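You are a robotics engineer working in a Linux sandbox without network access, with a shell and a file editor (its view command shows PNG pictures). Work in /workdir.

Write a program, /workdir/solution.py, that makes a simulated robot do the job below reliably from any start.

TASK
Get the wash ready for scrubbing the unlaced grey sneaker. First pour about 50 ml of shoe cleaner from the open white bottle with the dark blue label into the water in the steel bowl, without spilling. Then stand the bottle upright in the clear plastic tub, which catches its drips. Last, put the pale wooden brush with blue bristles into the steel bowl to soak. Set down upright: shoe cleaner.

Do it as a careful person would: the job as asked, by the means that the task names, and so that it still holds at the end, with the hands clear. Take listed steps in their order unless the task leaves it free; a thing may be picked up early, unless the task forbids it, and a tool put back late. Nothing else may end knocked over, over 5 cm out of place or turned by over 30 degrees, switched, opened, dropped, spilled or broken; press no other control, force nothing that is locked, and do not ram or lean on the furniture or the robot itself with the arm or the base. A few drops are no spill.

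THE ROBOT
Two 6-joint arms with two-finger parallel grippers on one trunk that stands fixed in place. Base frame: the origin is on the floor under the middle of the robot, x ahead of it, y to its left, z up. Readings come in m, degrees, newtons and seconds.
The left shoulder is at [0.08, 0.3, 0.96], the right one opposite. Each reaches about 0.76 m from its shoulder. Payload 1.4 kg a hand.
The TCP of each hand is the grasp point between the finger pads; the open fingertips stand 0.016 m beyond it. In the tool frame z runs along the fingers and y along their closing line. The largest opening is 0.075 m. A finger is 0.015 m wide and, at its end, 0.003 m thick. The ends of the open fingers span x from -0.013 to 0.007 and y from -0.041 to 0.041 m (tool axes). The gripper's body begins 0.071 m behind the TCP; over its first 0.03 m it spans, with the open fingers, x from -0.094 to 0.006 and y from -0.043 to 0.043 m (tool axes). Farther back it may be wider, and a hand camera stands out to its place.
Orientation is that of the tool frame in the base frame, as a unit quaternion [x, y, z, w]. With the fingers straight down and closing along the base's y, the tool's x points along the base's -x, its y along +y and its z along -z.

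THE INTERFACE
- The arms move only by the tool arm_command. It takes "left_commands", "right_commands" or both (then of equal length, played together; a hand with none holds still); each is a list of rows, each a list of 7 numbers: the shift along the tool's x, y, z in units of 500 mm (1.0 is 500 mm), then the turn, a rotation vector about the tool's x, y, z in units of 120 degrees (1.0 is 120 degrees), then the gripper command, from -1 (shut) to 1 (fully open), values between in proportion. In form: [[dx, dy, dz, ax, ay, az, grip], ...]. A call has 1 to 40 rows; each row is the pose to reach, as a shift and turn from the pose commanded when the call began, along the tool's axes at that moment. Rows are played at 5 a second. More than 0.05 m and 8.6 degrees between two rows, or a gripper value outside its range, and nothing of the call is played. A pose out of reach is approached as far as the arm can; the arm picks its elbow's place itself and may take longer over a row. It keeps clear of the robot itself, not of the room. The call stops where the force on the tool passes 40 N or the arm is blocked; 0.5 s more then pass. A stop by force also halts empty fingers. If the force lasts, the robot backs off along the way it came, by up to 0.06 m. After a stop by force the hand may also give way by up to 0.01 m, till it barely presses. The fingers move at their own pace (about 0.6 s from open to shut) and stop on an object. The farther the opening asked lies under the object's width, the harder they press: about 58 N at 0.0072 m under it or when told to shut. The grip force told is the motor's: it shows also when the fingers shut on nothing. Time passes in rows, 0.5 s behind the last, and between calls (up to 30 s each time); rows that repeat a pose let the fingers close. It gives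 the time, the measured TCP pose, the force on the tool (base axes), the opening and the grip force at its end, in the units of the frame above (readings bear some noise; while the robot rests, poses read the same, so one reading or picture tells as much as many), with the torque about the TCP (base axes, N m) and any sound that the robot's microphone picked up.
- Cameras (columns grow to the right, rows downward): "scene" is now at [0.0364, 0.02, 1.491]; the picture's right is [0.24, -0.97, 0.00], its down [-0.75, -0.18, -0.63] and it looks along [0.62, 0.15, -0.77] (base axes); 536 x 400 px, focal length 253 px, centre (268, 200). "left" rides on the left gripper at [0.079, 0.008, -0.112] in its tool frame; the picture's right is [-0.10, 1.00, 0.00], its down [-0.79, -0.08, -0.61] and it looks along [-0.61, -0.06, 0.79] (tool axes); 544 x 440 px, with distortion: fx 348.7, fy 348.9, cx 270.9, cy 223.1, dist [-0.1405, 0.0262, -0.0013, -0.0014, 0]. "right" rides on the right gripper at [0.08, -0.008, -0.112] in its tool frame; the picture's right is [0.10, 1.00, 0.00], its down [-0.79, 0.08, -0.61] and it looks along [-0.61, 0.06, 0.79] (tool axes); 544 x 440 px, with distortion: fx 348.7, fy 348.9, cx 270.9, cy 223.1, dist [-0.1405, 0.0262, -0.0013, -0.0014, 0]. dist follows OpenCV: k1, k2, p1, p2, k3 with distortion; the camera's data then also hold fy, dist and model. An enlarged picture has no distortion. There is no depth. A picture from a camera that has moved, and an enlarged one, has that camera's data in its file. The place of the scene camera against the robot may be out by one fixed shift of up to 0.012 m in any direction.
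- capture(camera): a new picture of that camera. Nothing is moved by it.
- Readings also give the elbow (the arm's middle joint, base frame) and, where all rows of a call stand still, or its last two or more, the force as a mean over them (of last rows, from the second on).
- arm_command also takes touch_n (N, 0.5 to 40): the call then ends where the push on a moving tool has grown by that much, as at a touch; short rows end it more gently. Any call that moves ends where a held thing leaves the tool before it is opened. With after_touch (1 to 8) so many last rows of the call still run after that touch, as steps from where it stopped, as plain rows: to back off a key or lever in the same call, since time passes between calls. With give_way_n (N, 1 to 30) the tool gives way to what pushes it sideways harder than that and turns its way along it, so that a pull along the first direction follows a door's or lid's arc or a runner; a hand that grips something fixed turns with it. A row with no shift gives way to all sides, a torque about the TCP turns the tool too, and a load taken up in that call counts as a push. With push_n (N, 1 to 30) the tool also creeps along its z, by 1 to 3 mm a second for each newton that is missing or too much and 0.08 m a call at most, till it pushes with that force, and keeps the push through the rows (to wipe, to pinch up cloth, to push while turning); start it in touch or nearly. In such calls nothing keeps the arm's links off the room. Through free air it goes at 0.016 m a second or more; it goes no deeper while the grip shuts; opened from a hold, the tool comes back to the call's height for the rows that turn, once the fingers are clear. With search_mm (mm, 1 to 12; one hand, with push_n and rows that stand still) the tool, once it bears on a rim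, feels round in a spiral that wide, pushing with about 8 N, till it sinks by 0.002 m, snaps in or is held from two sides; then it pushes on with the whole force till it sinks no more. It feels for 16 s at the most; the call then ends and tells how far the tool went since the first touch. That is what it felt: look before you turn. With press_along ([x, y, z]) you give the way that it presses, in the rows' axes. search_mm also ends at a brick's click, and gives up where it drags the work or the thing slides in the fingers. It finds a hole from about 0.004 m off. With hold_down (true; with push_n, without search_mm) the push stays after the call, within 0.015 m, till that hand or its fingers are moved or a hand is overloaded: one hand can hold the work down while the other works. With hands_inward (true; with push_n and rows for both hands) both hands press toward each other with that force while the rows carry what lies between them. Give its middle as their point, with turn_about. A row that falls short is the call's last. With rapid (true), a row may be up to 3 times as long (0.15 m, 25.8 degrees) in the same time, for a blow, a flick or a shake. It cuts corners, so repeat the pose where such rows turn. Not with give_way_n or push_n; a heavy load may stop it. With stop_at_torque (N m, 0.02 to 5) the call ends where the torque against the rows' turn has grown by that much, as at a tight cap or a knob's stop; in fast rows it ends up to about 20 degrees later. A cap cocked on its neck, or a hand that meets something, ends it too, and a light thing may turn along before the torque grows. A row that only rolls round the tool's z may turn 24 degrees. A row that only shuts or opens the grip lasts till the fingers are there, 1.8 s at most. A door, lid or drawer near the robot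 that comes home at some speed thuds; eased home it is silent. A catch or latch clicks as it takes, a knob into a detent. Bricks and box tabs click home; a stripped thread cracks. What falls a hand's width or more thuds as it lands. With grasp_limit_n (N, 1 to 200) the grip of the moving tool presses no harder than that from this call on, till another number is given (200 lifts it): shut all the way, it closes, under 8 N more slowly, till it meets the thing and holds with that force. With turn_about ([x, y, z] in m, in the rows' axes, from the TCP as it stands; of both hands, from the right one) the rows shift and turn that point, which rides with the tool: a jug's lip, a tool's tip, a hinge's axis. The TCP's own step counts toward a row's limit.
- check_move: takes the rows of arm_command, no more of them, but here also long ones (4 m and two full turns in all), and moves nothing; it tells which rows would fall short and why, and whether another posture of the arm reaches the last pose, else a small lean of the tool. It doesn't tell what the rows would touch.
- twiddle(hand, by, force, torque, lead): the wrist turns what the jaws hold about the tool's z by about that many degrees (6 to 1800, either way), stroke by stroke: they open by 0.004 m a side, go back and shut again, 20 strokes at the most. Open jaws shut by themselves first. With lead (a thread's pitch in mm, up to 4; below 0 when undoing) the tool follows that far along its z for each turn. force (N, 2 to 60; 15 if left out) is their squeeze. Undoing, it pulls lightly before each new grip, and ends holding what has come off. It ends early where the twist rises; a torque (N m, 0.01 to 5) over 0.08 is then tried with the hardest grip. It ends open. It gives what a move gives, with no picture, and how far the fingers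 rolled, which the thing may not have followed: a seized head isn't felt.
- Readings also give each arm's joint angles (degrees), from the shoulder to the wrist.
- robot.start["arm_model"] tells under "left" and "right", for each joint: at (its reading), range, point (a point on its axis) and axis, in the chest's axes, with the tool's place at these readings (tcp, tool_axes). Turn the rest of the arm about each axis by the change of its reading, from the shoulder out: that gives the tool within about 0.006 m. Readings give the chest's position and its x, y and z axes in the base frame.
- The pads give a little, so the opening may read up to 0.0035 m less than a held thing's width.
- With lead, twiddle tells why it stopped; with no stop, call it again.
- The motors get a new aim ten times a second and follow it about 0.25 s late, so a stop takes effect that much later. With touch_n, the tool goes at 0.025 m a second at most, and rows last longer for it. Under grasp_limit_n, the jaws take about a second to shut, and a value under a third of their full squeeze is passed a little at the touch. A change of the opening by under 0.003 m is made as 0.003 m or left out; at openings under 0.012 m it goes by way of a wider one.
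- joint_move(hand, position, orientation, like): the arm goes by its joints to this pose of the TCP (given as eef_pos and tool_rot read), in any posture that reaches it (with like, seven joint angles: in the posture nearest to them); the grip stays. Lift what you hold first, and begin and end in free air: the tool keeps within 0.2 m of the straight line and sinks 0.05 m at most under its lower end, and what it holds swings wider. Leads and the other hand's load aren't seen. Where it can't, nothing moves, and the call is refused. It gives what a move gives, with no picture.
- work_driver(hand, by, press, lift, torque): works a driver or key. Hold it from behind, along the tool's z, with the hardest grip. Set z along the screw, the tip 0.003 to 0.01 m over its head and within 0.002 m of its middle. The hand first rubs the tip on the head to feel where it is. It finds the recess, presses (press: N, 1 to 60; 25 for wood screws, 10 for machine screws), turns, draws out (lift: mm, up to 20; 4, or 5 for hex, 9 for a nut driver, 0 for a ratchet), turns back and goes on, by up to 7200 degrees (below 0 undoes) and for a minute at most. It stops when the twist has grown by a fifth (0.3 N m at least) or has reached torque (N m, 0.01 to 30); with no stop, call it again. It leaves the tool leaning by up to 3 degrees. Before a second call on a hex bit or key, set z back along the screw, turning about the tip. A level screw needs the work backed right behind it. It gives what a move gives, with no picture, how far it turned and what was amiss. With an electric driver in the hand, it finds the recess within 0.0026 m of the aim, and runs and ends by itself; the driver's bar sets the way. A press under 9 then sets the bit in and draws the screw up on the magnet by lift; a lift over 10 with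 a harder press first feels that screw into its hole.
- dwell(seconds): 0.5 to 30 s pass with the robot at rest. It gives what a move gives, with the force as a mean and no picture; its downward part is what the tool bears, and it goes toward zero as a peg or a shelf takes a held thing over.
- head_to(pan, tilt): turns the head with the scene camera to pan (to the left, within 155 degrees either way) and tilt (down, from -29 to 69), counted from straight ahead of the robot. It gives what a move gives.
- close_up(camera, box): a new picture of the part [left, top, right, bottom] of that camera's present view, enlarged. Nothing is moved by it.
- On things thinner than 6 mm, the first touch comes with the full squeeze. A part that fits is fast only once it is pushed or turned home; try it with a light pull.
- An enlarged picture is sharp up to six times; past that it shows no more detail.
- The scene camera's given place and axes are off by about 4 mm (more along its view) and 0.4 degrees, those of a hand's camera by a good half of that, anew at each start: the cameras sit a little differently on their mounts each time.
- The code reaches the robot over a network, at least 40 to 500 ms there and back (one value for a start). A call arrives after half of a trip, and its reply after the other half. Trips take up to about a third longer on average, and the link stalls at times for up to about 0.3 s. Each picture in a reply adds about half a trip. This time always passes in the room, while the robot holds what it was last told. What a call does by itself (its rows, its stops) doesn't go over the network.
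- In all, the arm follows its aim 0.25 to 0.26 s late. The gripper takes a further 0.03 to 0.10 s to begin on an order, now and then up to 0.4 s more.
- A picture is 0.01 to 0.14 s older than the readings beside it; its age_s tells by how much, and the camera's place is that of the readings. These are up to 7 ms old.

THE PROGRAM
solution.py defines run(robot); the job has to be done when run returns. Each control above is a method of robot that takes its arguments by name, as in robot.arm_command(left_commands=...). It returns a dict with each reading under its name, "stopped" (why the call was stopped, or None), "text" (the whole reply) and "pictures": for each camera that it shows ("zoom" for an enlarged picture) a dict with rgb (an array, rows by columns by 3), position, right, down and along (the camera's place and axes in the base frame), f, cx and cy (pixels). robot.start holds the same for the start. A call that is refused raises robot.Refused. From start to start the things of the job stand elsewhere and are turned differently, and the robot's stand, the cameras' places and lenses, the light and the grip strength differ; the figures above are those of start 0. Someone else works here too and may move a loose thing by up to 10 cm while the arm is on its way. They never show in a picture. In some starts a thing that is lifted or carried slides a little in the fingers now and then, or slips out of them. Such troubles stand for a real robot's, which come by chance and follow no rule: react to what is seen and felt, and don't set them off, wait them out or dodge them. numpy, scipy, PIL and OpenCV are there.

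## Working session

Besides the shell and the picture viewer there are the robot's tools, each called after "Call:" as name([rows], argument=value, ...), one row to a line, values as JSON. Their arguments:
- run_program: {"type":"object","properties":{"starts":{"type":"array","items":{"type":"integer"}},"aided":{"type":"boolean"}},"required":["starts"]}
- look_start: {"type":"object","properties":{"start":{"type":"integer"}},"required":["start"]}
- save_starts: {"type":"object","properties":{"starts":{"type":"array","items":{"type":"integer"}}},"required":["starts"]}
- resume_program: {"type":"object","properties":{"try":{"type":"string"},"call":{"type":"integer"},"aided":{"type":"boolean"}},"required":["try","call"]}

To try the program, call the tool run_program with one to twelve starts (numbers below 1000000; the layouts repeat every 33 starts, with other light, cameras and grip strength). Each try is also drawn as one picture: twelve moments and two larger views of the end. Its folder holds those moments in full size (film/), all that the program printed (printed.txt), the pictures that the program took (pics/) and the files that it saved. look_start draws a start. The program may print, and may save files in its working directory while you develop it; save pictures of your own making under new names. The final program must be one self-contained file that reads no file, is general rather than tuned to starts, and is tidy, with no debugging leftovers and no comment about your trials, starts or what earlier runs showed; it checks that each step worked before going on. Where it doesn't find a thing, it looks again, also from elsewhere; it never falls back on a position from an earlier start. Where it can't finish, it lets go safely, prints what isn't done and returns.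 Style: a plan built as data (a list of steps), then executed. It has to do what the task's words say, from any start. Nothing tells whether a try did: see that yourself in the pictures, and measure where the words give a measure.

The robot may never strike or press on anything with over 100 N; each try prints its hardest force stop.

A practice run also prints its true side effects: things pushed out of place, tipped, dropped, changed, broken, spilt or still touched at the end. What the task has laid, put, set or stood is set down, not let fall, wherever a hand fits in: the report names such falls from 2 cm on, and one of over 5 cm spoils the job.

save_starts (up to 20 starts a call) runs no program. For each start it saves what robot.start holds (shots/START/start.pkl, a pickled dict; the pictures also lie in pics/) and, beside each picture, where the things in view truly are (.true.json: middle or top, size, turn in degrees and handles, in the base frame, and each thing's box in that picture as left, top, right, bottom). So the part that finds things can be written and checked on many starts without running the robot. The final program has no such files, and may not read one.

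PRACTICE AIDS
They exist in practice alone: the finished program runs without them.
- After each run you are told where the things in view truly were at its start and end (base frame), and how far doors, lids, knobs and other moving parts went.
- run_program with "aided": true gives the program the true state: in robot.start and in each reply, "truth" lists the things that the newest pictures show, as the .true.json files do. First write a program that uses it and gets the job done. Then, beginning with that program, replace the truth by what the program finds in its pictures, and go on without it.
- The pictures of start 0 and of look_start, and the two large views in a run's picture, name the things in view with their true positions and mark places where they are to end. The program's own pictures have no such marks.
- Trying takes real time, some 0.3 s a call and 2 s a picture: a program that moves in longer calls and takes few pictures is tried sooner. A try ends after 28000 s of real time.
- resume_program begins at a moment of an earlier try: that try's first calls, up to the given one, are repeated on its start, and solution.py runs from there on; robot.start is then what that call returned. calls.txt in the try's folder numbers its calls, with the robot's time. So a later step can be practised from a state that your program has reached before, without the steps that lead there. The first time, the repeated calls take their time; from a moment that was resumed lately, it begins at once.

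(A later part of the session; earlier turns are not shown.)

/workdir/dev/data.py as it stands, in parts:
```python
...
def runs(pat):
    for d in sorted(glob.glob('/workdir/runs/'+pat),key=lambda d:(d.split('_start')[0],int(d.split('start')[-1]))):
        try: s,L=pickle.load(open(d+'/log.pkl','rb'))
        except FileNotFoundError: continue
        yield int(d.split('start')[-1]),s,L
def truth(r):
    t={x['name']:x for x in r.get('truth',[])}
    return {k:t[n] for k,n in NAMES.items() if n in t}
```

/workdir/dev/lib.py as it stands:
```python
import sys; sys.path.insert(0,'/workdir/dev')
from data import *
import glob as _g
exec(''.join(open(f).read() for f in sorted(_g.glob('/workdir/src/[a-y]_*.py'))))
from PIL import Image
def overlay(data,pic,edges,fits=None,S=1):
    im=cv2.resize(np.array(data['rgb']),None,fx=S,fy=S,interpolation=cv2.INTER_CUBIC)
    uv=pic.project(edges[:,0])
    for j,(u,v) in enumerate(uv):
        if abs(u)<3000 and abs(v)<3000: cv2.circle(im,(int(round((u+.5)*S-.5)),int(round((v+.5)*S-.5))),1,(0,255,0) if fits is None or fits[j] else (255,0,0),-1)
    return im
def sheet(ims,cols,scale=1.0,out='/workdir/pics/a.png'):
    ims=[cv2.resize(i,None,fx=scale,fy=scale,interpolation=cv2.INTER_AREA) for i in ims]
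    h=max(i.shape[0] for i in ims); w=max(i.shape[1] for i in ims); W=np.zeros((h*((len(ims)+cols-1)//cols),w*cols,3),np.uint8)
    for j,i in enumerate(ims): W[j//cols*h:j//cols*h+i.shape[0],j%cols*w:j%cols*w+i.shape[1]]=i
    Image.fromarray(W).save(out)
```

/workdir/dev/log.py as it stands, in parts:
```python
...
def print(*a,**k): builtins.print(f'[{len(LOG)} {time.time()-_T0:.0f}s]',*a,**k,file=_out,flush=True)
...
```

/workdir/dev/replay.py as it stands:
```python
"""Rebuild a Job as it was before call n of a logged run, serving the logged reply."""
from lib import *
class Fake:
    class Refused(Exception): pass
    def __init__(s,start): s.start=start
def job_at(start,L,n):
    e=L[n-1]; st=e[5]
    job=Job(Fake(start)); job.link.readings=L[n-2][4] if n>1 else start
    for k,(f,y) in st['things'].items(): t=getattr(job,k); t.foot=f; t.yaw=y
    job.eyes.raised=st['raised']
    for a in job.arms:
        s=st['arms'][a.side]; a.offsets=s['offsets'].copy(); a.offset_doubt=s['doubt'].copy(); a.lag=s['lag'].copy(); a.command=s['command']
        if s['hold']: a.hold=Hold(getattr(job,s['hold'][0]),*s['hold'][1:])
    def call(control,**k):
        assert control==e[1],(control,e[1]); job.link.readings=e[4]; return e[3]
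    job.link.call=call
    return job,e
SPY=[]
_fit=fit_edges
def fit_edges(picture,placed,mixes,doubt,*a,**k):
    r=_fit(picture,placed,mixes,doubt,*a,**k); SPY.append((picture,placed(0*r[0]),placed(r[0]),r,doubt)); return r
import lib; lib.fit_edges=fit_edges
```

```bash
cd /workdir; for s in 1 4 31 26 6 9 27 12; do echo "=== $s"; grep -E "Trouble|Done|Not done|STOP|TRUTH" runs/019_start$s/notes.txt | cut -c1-210; grep " dip " runs/019_start$s/notes.txt | awk '{printf "%s:%s ",$4,$5}'; echo; done
```

```text
=== 1
[30 58s] STOP stopped in row 6 (left hand): the held thing left the tool; the commanded pose is now the measured one
[30 58s] Trouble while trying to bring the bottle within reach: the left arm was stopped: stopped in row 6 (left hand): the held thing left the tool; the commanded pose is now the measured one.
[135 555s] TRUTH moved bottle [0.726, -0.183, 0.849] [0.731, -0.182, 0.848] 116.0 0
[159 635s] TRUTH moved brush [0.578, 0.187, 0.803] [0.575, 0.183, 0.801] 142.0 67
[167 654s] Done: about 50 ml poured, the bottle is in the tub, the brush is in the bowl.
55.0:0.3 60.0:-0.5 65.0:-0.2 70.0:0.6 75.0:0.1 80.0:-0.1 85.0:0.0 90.0:3.7 92.8:16.1 93.8:30.0 94.6:44.2 93.6:49.8 
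=== 4
[126 496s] TRUTH moved brush [0.568, 0.136, 0.806] [0.569, 0.139, 0.801] 160.0 67
[134 515s] Done: about 52 ml poured, the bottle is in the tub, the brush is in the bowl.
55.0:-0.5 60.0:0.9 65.0:0.8 70.0:0.4 75.0:-0.0 80.0:-0.5 85.0:-0.1 90.0:1.6 95.0:23.3 95.4:39.3 95.8:52.3 
=== 31
[25 60s] STOP stopped in row 6 (left hand): the held thing left the tool; the commanded pose is now the measured one
[25 60s] Trouble while trying to bring the bottle within reach: the left arm was stopped: stopped in row 6 (left hand): the held thing left the tool; the commanded pose is now the measured one.
[126 531s] TRUTH moved bottle [0.742, -0.221, 0.849] [0.745, -0.22, 0.848] 113.0 0
[139 592s] TRUTH moved brush [0.587, -0.139, 0.772] [0.583, -0.14, 0.774] 105.0 2
[148 654s] TRUTH moved brush [0.574, 0.116, 0.799] [0.578, 0.131, 0.8] 24.0 36
[149 734s] TRUTH moved bowl [0.578, 0.113, 0.794] [0.572, 0.11, 0.793] -48.0 0
[149 734s] TRUTH moved brush [0.578, 0.131, 0.8] [0.587, 0.115, 0.8] 164.0 87
[150 894s] TRUTH moved bowl [0.572, 0.11, 0.793] [0.555, 0.126, 0.793] -35.0 0
[150 894s] TRUTH moved brush [0.587, 0.115, 0.8] [0.564, 0.118, 0.808] -88.0 93
[151 900s] TRUTH moved bowl [0.555, 0.126, 0.793] [0.558, 0.129, 0.793] -35.0 0
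[151 900s] TRUTH moved brush [0.564, 0.118, 0.808] [0.579, 0.146, 0.82] -79.0 120
[152 910s] TRUTH moved brush [0.579, 0.146, 0.82] [0.552, 0.133, 0.803] -97.0 84
[153 922s] TRUTH moved bowl [0.559, 0.13, 0.793] [0.558, 0.127, 0.793] -32.0 0
[153 922s] TRUTH moved brush [0.552, 0.133, 0.803] [0.566, 0.133, 0.803] -120.0 138
[154 931s] TRUTH moved bowl [0.558, 0.127, 0.793] [0.559, 0.13, 0.793] -34.0 0
[154 931s] TRUTH moved brush [0.566, 0.133, 0.803] [0.552, 0.137, 0.817] -147.0 118
[155 939s] TRUTH moved brush [0.552, 0.137, 0.817] [0.559, 0.151, 0.802] 172.0 31
[156 950s] TRUTH moved brush [0.559, 0.151, 0.802] [0.561, 0.119, 0.801] 178.0 133
[157 950s] Done: about 63 ml poured, the bottle is in the tub, the brush is in the bowl.
55.0:-0.1 60.0:-1.0 65.0:-0.5 70.0:-0.8 75.0:-0.9 80.0:-0.4 85.0:-0.6 90.0:2.5 95.0:28.3 95.3:45.5 93.8:44.8 96.2:62.6 
=== 26
[31 74s] TRUTH moved bottle [0.691, -0.034, 0.845] [0.694, -0.035, 0.844] -166.0 0
[46 119s] STOP stopped in row 8 (right hand): the held thing left the tool; the commanded pose is now the measured one
[46 119s] Trouble while trying to take the bottle: the right arm was stopped: stopped in row 8 (right hand): the held thing left the tool; the commanded pose is now the measured one.
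[127 594s] Trouble while trying to stand the bottle in the tub: the hand cannot reach the plastic tub.
[130 600s] Trouble while trying to stand the bottle in the tub: the hand cannot reach the plastic tub.
[133 605s] Trouble while trying to stand the bottle in the tub: the hand cannot reach the plastic tub.
[136 611s] Trouble while trying to stand the bottle in the tub: the hand cannot reach the plastic tub.
[139 617s] Trouble while trying to stand the bottle in the tub: the hand cannot reach the plastic tub.
[142 623s] Trouble while trying to stand the bottle in the tub: the hand cannot reach the plastic tub.
[145 628s] Trouble while trying to stand the bottle in the tub: the hand cannot reach the plastic tub.
[148 633s] Trouble while trying to stand the bottle in the tub: the hand cannot reach the plastic tub.
[151 639s] Trouble while trying to stand the bottle in the tub: the hand cannot reach the plastic tub.
[154 643s] Trouble while trying to stand the bottle in the tub: the hand cannot reach the plastic tub.
[157 649s] Trouble while trying to stand the bottle in the tub: the hand cannot reach the plastic tub.
[165 697s] Not done: stand the bottle in the tub; bring the brush within reach; take the brush; put the brush into the bowl.
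55.0:0.0 60.0:-0.0 65.0:0.9 70.0:1.0 75.0:1.6 80.0:1.2 85.0:1.4 90.0:4.5 92.8:15.4 93.9:28.7 94.8:42.8 94.3:52.5 
=== 6
[32 76s] STOP stopped in row 8 (right hand): the held thing left the tool; the commanded pose is now the measured one
[32 76s] Trouble while trying to pour 50 ml of cleaner into the bowl: the right arm was stopped: stopped in row 8 (right hand): the held thing left the tool; the commanded pose is now the measured one.
[112 377s] TRUTH moved bottle [0.715, -0.201, 0.849] [0.719, -0.2, 0.848] -156.0 0
[130 531s] STOP stopped in row 6 (left hand): the held thing left the tool; the commanded pose is now the measured one
[130 531s] Trouble while trying to put the brush into the bowl: the left arm was stopped: stopped in row 6 (left hand): the held thing left the tool; the commanded pose is now the measured one.
[175 625s] Trouble while trying to put the brush into the bowl: the brush is not to be seen.
[216 707s] Trouble while trying to put the brush into the bowl: the brush is not to be seen.
[257 789s] Trouble while trying to put the brush into the bowl: the brush is not to be seen.
[298 876s] Trouble while trying to put the brush into the bowl: the brush is not to be seen.
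[339 963s] Trouble while trying to put the brush into the bowl: the brush is not to be seen.
[380 1043s] Trouble while trying to put the brush into the bowl: the brush is not to be seen.
[421 1132s] Trouble while trying to put the brush into the bowl: the brush is not to be seen.
[462 1213s] Trouble while trying to put the brush into the bowl: the brush is not to be seen.
[503 1291s] Trouble while trying to put the brush into the bowl: the brush is not to be seen.
[544 1369s] Trouble while trying to put the brush into the bowl: the brush is not to be seen.
[544 1369s] Not done: put the brush into the bowl.
55.0:-0.6 60.0:-0.6 65.0:-1.0 70.0:-0.9 75.0:-0.4 80.0:-0.5 85.0:0.1 90.0:1.4 95.0:26.8 95.3:45.6 93.9:46.6 96.5:63.9 
=== 9
[122 563s] TRUTH moved brush [0.533, 0.007, 0.772] [0.531, 0.01, 0.772] -149.0 0
[131 596s] TRUTH moved brush [0.454, 0.242, 0.804] [0.454, 0.246, 0.801] 173.0 67
[139 614s] Done: about 53 ml poured, the bottle is in the tub, the brush is in the bowl.
55.0:-0.3 60.0:0.2 65.0:0.0 70.0:0.5 75.0:0.3 80.0:0.7 85.0:0.5 90.0:2.1 95.0:23.1 95.4:38.1 96.1:52.7 
=== 27
[115 471s] TRUTH moved brush [0.489, 0.221, 0.807] [0.49, 0.225, 0.801] 170.0 68
[123 493s] Done: about 54 ml poured, the bottle is in the tub, the brush is in the bowl.
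55.0:0.0 60.0:0.4 65.0:0.9 70.0:-0.4 75.0:0.4 80.0:-0.5 85.0:-0.1 90.0:1.9 95.0:26.7 95.3:40.3 95.7:54.4 
=== 12
[129 555s] TRUTH moved brush [0.527, 0.116, 0.809] [0.535, 0.118, 0.802] 43.0 67
[137 572s] Done: about 63 ml poured, the bottle is in the tub, the brush is in the bowl.
55.0:0.2 60.0:0.8 65.0:0.7 70.0:0.1 75.0:0.1 80.0:-0.6 85.0:-0.3 90.0:2.1 95.0:28.8 95.3:45.8 93.7:46.4 96.3:63.1 
```

```bash
cd /workdir && sed -n '/^\[12[4-9] /,/^\[13[01] /p' runs/019_start26/notes.txt | cut -c1-200 | head -12; echo; sed -n '/^\[13[0-9] /,$p' runs/019_start31/notes.txt | cut -c1-200 | head -32; echo;  sed -n '/^\[11[6-9] /,/^\[17[0-9] /p' runs/019_start6/notes.txt | cut -c1-200 | head -32
```

```text
[124 588s]  move right err [  0.  -1. -11.] rot [-0.2  0.5  0. ] bottle foot [102.3   2.2  40.3] pitch 24.4 w 0.0578 load 2.29 tilt 0.6 true tilt 4 est-true [10. -6. -4.]
[126 592s] held bottle foot [100.7  -0.2  42.5] pitch 28.6 w 0.0578 load 2.29 tilt 3.7 true tilt 4 est-true [ 6. -8. -3.]
[127 594s] watch bottle foot [100.7  -0.2  42.5] pitch 28.6 w 0.0578 load 2.29 tilt 3.4 true tilt 4 est-true [ 6. -3. -6.]
[127 594s] stand_in_tub raised the hand cannot reach the plastic tub
[127 594s] Trouble while trying to stand the bottle in the tub: the hand cannot reach the plastic tub.
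[128 596s] == done shift
[128 596s] == done take
[128 596s] == done pour
[129 598s] held bottle foot [100.3  -0.2  42.5] pitch 28.7 w 0.0578 load 2.29 tilt 3.4 true tilt 4 est-true [ 6. -4. -6.]
[130 600s] watch bottle foot [100.3  -0.2  42.5] pitch 28.7 w 0.0578 load 2.29 tilt 3.5 true tilt 4 est-true [ 6. -3. -6.]

[130 540s] == done stand_in_tub
[130 547s] == done shift
[133 573s]  move right err [-3. -0. -6.] rot [-0.1  0.5 -0. ] 
[134 576s] sight True right brush offs [-0.1  0.   0.2 -0.8  0.7 -0.9] [5. 4. 3.] tcp-foot [ -9. -49.  83.]
[135 579s]  move right err [-1.  0.  4.] rot [ 0.1 -0.1  0.1] 
[136 581s]  move right err [-1. -1.  2.] rot [0.1 0.1 0. ] 
[137 585s]  move right err [-1. -1. -3.] rot [0.  0.1 0.1] 
[138 587s] sight True right brush offs [-0.1 -0.1  0.2 -0.7  1.2 -0.8] [5. 3. 3.] tcp-foot [-2. -3. 33.]
[139 589s]  move right err [-2. -2. -3.] rot [-0.2  0.1 -0.2] 
[139 592s] TRUTH moved brush [0.587, -0.139, 0.772] [0.583, -0.14, 0.774] 105.0 2
[140 592s]  grip right 0.0 0.0412 58.1
[141 595s]  move right err [1. 0. 5.] rot [ 0.1 -0.5 -0.1] brush foot [22.   6.  28.3] pitch 50.2 w 0.0412 load 0.42 tilt 0.5 true tilt 3 est-true [ 2.  2. -2.]
[141 595s] == done take
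[142 597s] held brush foot [20.2  6.8 26.7] pitch 50.1 w 0.0412 load 0.42 tilt 0.5 true tilt 3 est-true [ 1.  2. -0.]
[143 598s] watch brush foot [20.2  6.8 26.7] pitch 50.1 w 0.0412 load 0.42 tilt 0.5 true tilt 3 est-true [ 1.  0. -0.]
[144 608s]  move right err [-1.  1.  3.] rot [-0.1  0.3  0.3] brush foot [20.2  6.8 26.7] pitch 50.1 w 0.0412 load 0.62 tilt 9.8 true tilt 10 est-true [ 9. -1.  4.]
[146 611s] held brush foot [20.2  7.3 26. ] pitch 50.1 w 0.0412 load 0.62 tilt 9.8 true tilt 10 est-true [ 9. -1.  4.]
[147 612s] watch brush foot [20.2  7.3 26. ] pitch 50.1 w 0.0412 load 0.62 tilt 9.8 true tilt 10 est-true [ 9. -1.  4.]
[148 630s]  move right err [2. 3. 1.] rot [ 0.3 -0.3 -0. ] brush foot [20.2  7.3 26. ] pitch 50.1 w 0.042 load 0.62 tilt 10.5 true tilt 10 est-true [9. 1. 3.]
[148 654s] TRUTH moved brush [0.574, 0.116, 0.799] [0.578, 0.131, 0.8] 24.0 36
[149 654s]  grip right 0.075 0.0744 0.1
[149 734s] TRUTH moved bowl [0.578, 0.113, 0.794] [0.572, 0.11, 0.793] -48.0 0
[149 734s] TRUTH moved brush [0.578, 0.131, 0.8] [0.587, 0.115, 0.8] 164.0 87
[150 734s]  move right err [-1.  1. -7.] rot [-0.1  0.5  0.2] 
[150 894s] TRUTH moved bowl [0.572, 0.11, 0.793] [0.555, 0.126, 0.793] -35.0 0
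[150 894s] TRUTH moved brush [0.587, 0.115, 0.8] [0.564, 0.118, 0.808] -88.0 93
[151 900s] TRUTH moved bowl [0.555, 0.126, 0.793] [0.558, 0.129, 0.793] -35.0 0
[151 900s] TRUTH moved brush [0.564, 0.118, 0.808] [0.579, 0.146, 0.82] -79.0 120
[152 910s] TRUTH moved brush [0.579, 0.146, 0.82] [0.552, 0.133, 0.803] -97.0 84
[153 922s] TRUTH moved bowl [0.559, 0.13, 0.793] [0.558, 0.127, 0.793] -32.0 0
[153 922s] TRUTH moved brush [0.552, 0.133, 0.803] [0.566, 0.133, 0.803] -120.0 138
[154 931s] TRUTH moved bowl [0.558, 0.127, 0.793] [0.559, 0.13, 0.793] -34.0 0

[116 414s] == done stand_in_tub
[116 415s] == done shift
[119 496s]  move left err [-2. -2.  1.] rot [-0.1 -0.1 -0.4] 
[120 501s] sight True left brush offs [-0.8  1.4  0.8  3.2  0.3 -0.6] [9. 1. 3.] tcp-foot [-4. 46. 88.]
[121 507s]  move left err [-1. -2.  2.] rot [-0.1 -0.1 -0.4] 
[122 511s] sight True left brush offs [-0.8  0.7  1.2  4.7 -0.  -0.3] [10.  8.  5.] tcp-foot [-4.  8. 44.]
[123 515s]  move left err [-1.  1. -5.] rot [ 0.1  0.3 -0.1] 
[124 517s]  move left err [-1. -0. -4.] rot [ 0.1 -0.  -0.1] 
[125 518s]  move left err [-0.  0. -1.] rot [-0.1 -0.1 -0. ] 
[126 521s]  grip left 0.0 0.0418 53.1
[127 524s]  move left err [-4.  3. -2.] rot [0.5 0.6 0.1] brush foot [23.2 -6.4 27.7] pitch 49.9 w 0.0418 load 0.69 tilt 0.8 true tilt 2 est-true [-4. -0. -3.]
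[127 524s] == done take
[128 526s] held brush foot [21.7 -4.4 24.9] pitch 50.9 w 0.0418 load 0.69 tilt 0.6 true tilt 2 est-true [-2.  1.  1.]
[129 527s] watch brush foot [21.7 -4.4 24.9] pitch 50.9 w 0.0418 load 0.69 tilt 0.8 true tilt 2 est-true [-2. -0.  1.]
[130 531s] STOP stopped in row 6 (left hand): the held thing left the tool; the commanded pose is now the measured one
[130 531s] move raised the left arm was stopped: stopped in row 6 (left hand): the held thing left the tool; the commanded pose is now the measured one
[130 531s] soak raised the left arm was stopped: stopped in row 6 (left hand): the held thing left the tool; the commanded pose is now the measured one
[130 531s] Trouble while trying to put the brush into the bowl: the left arm was stopped: stopped in row 6 (left hand): the held thing left the tool; the commanded pose is now the measured one.
[132 534s]  grip left 0.075 0.075 0.0
[133 539s]  move left err [ 0.  2. -4.] rot [0.4 0.8 0.2] 
[138 550s] survey changed [('brush', None)]
[175 625s] Trouble while trying to put the brush into the bowl: the brush is not to be seen.
```

View /workdir/runs/019_start6/film.png

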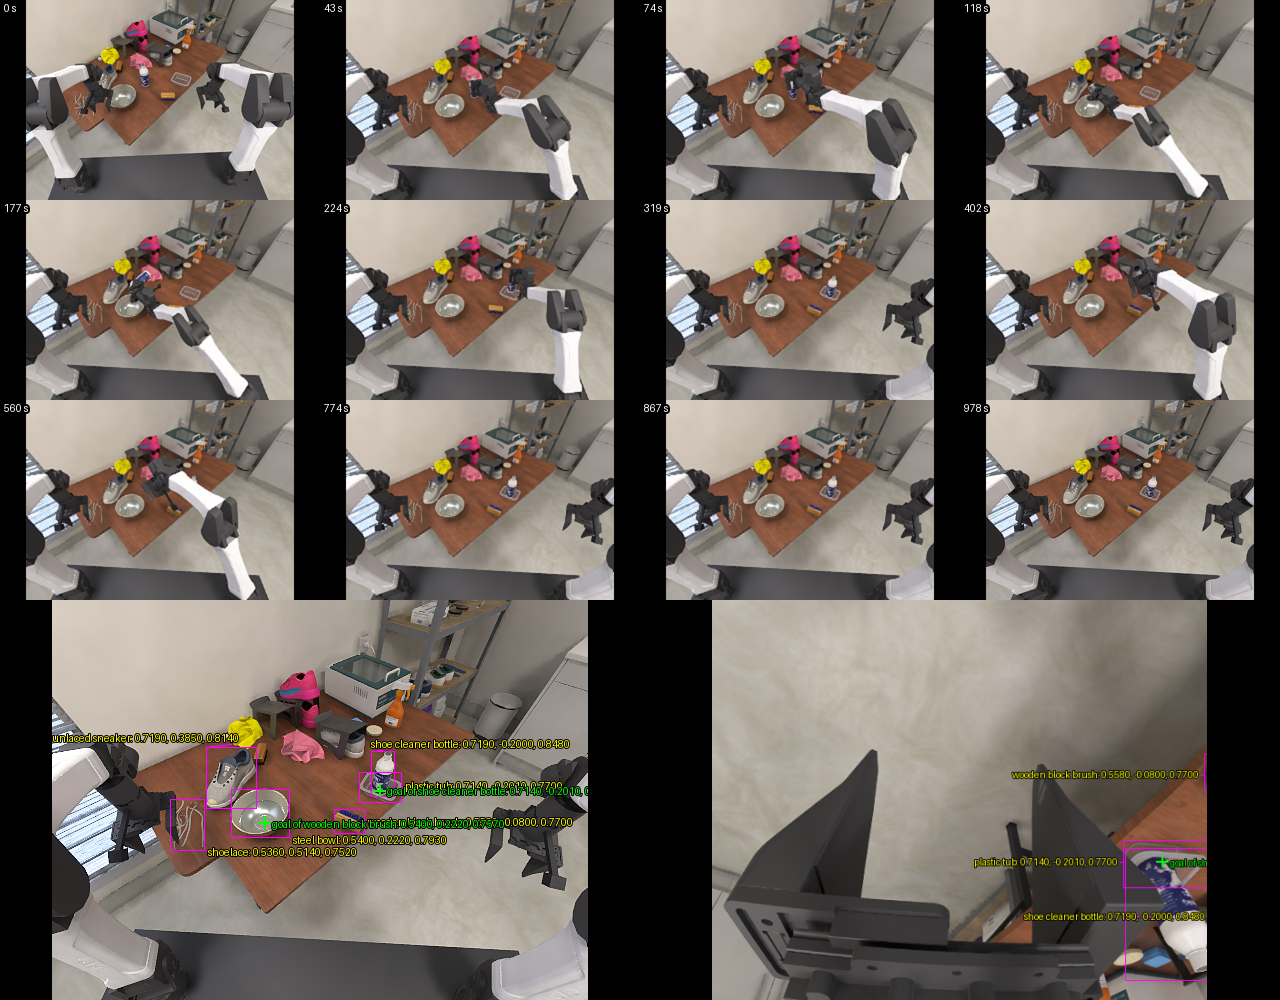

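```bash
cd /workdir/dev && cat > r10.py <<'E'
from replay import *
import sys
ims=[]
for spec in sys.argv[1:]:
    pat,ns=spec.split(':'); _,s,L=next(runs(pat))
    for n in map(int,ns.split(',')):
        e=L[n-1]; P=e[3].get('pictures',{}); print(n,e[1],list(P),truth(e[3]).get('brush'))
        ims+=[np.array(p['rgb']) for p in P.values()]
sheet(ims,3,0.75)
E
python3 r10.py 019_start31:145,146,147,148,149,155 | cut -c1-250; grep -n "" ../runs/019_start31/calls.txt | sed -n '143,152p' | cut -c1-200; ls ../runs/019_start31/film
```

```text
145 close_up ['zoom'] {'name': 'wooden block brush', 'centre': [0.57, 0.115, 0.9], 'size': [0.098, 0.041, 0.044], 'yaw': 40.0, 'tilt': 10, 'foot_top_z': [0.87, 0.931]}
146 capture ['right'] {'name': 'wooden block brush', 'centre': [0.57, 0.115, 0.9], 'size': [0.098, 0.041, 0.044], 'yaw': 40.0, 'tilt': 10, 'foot_top_z': [0.87, 0.931]}
147 close_up ['zoom'] {'name': 'wooden block brush', 'centre': [0.57, 0.115, 0.9], 'size': [0.098, 0.041, 0.044], 'yaw': 40.0, 'tilt': 10, 'foot_top_z': [0.87, 0.931]}
148 arm_command [] {'name': 'wooden block brush', 'centre': [0.574, 0.116, 0.799], 'size': [0.098, 0.041, 0.044], 'yaw': 39.0, 'tilt': 10, 'foot_top_z': [0.768, 0.83]}
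149 arm_command [] {'name': 'wooden block brush', 'centre': [0.578, 0.131, 0.8], 'size': [0.098, 0.041, 0.044], 'yaw': 24.0, 'tilt': 36, 'foot_top_z': [0.753, 0.847]}
155 close_up ['zoom'] {'name': 'wooden block brush', 'centre': [0.552, 0.137, 0.817], 'size': [0.098, 0.041, 0.044], 'yaw': -147.0, 'tilt': 118, 'foot_top_z': [0.788, 0.846]}
143:143 321.8 s close_up
144:144 328.3 s arm_command
145:145 328.4 s close_up
146:146 328.8 s capture
147:147 329.2 s close_up
148:148 333.3 s arm_command
149:149 335.6 s arm_command
150:150 339.7 s arm_command
151:151 346.2 s arm_command
152:152 346.4 s close_up
00_0s.png
01_15s.png
02_43s.png
03_70s.png
04_93s.png
05_116s.png
06_137s.png
07_166s.png
08_196s.png
09_247s.png
10_303s.png
11_348s.png
```

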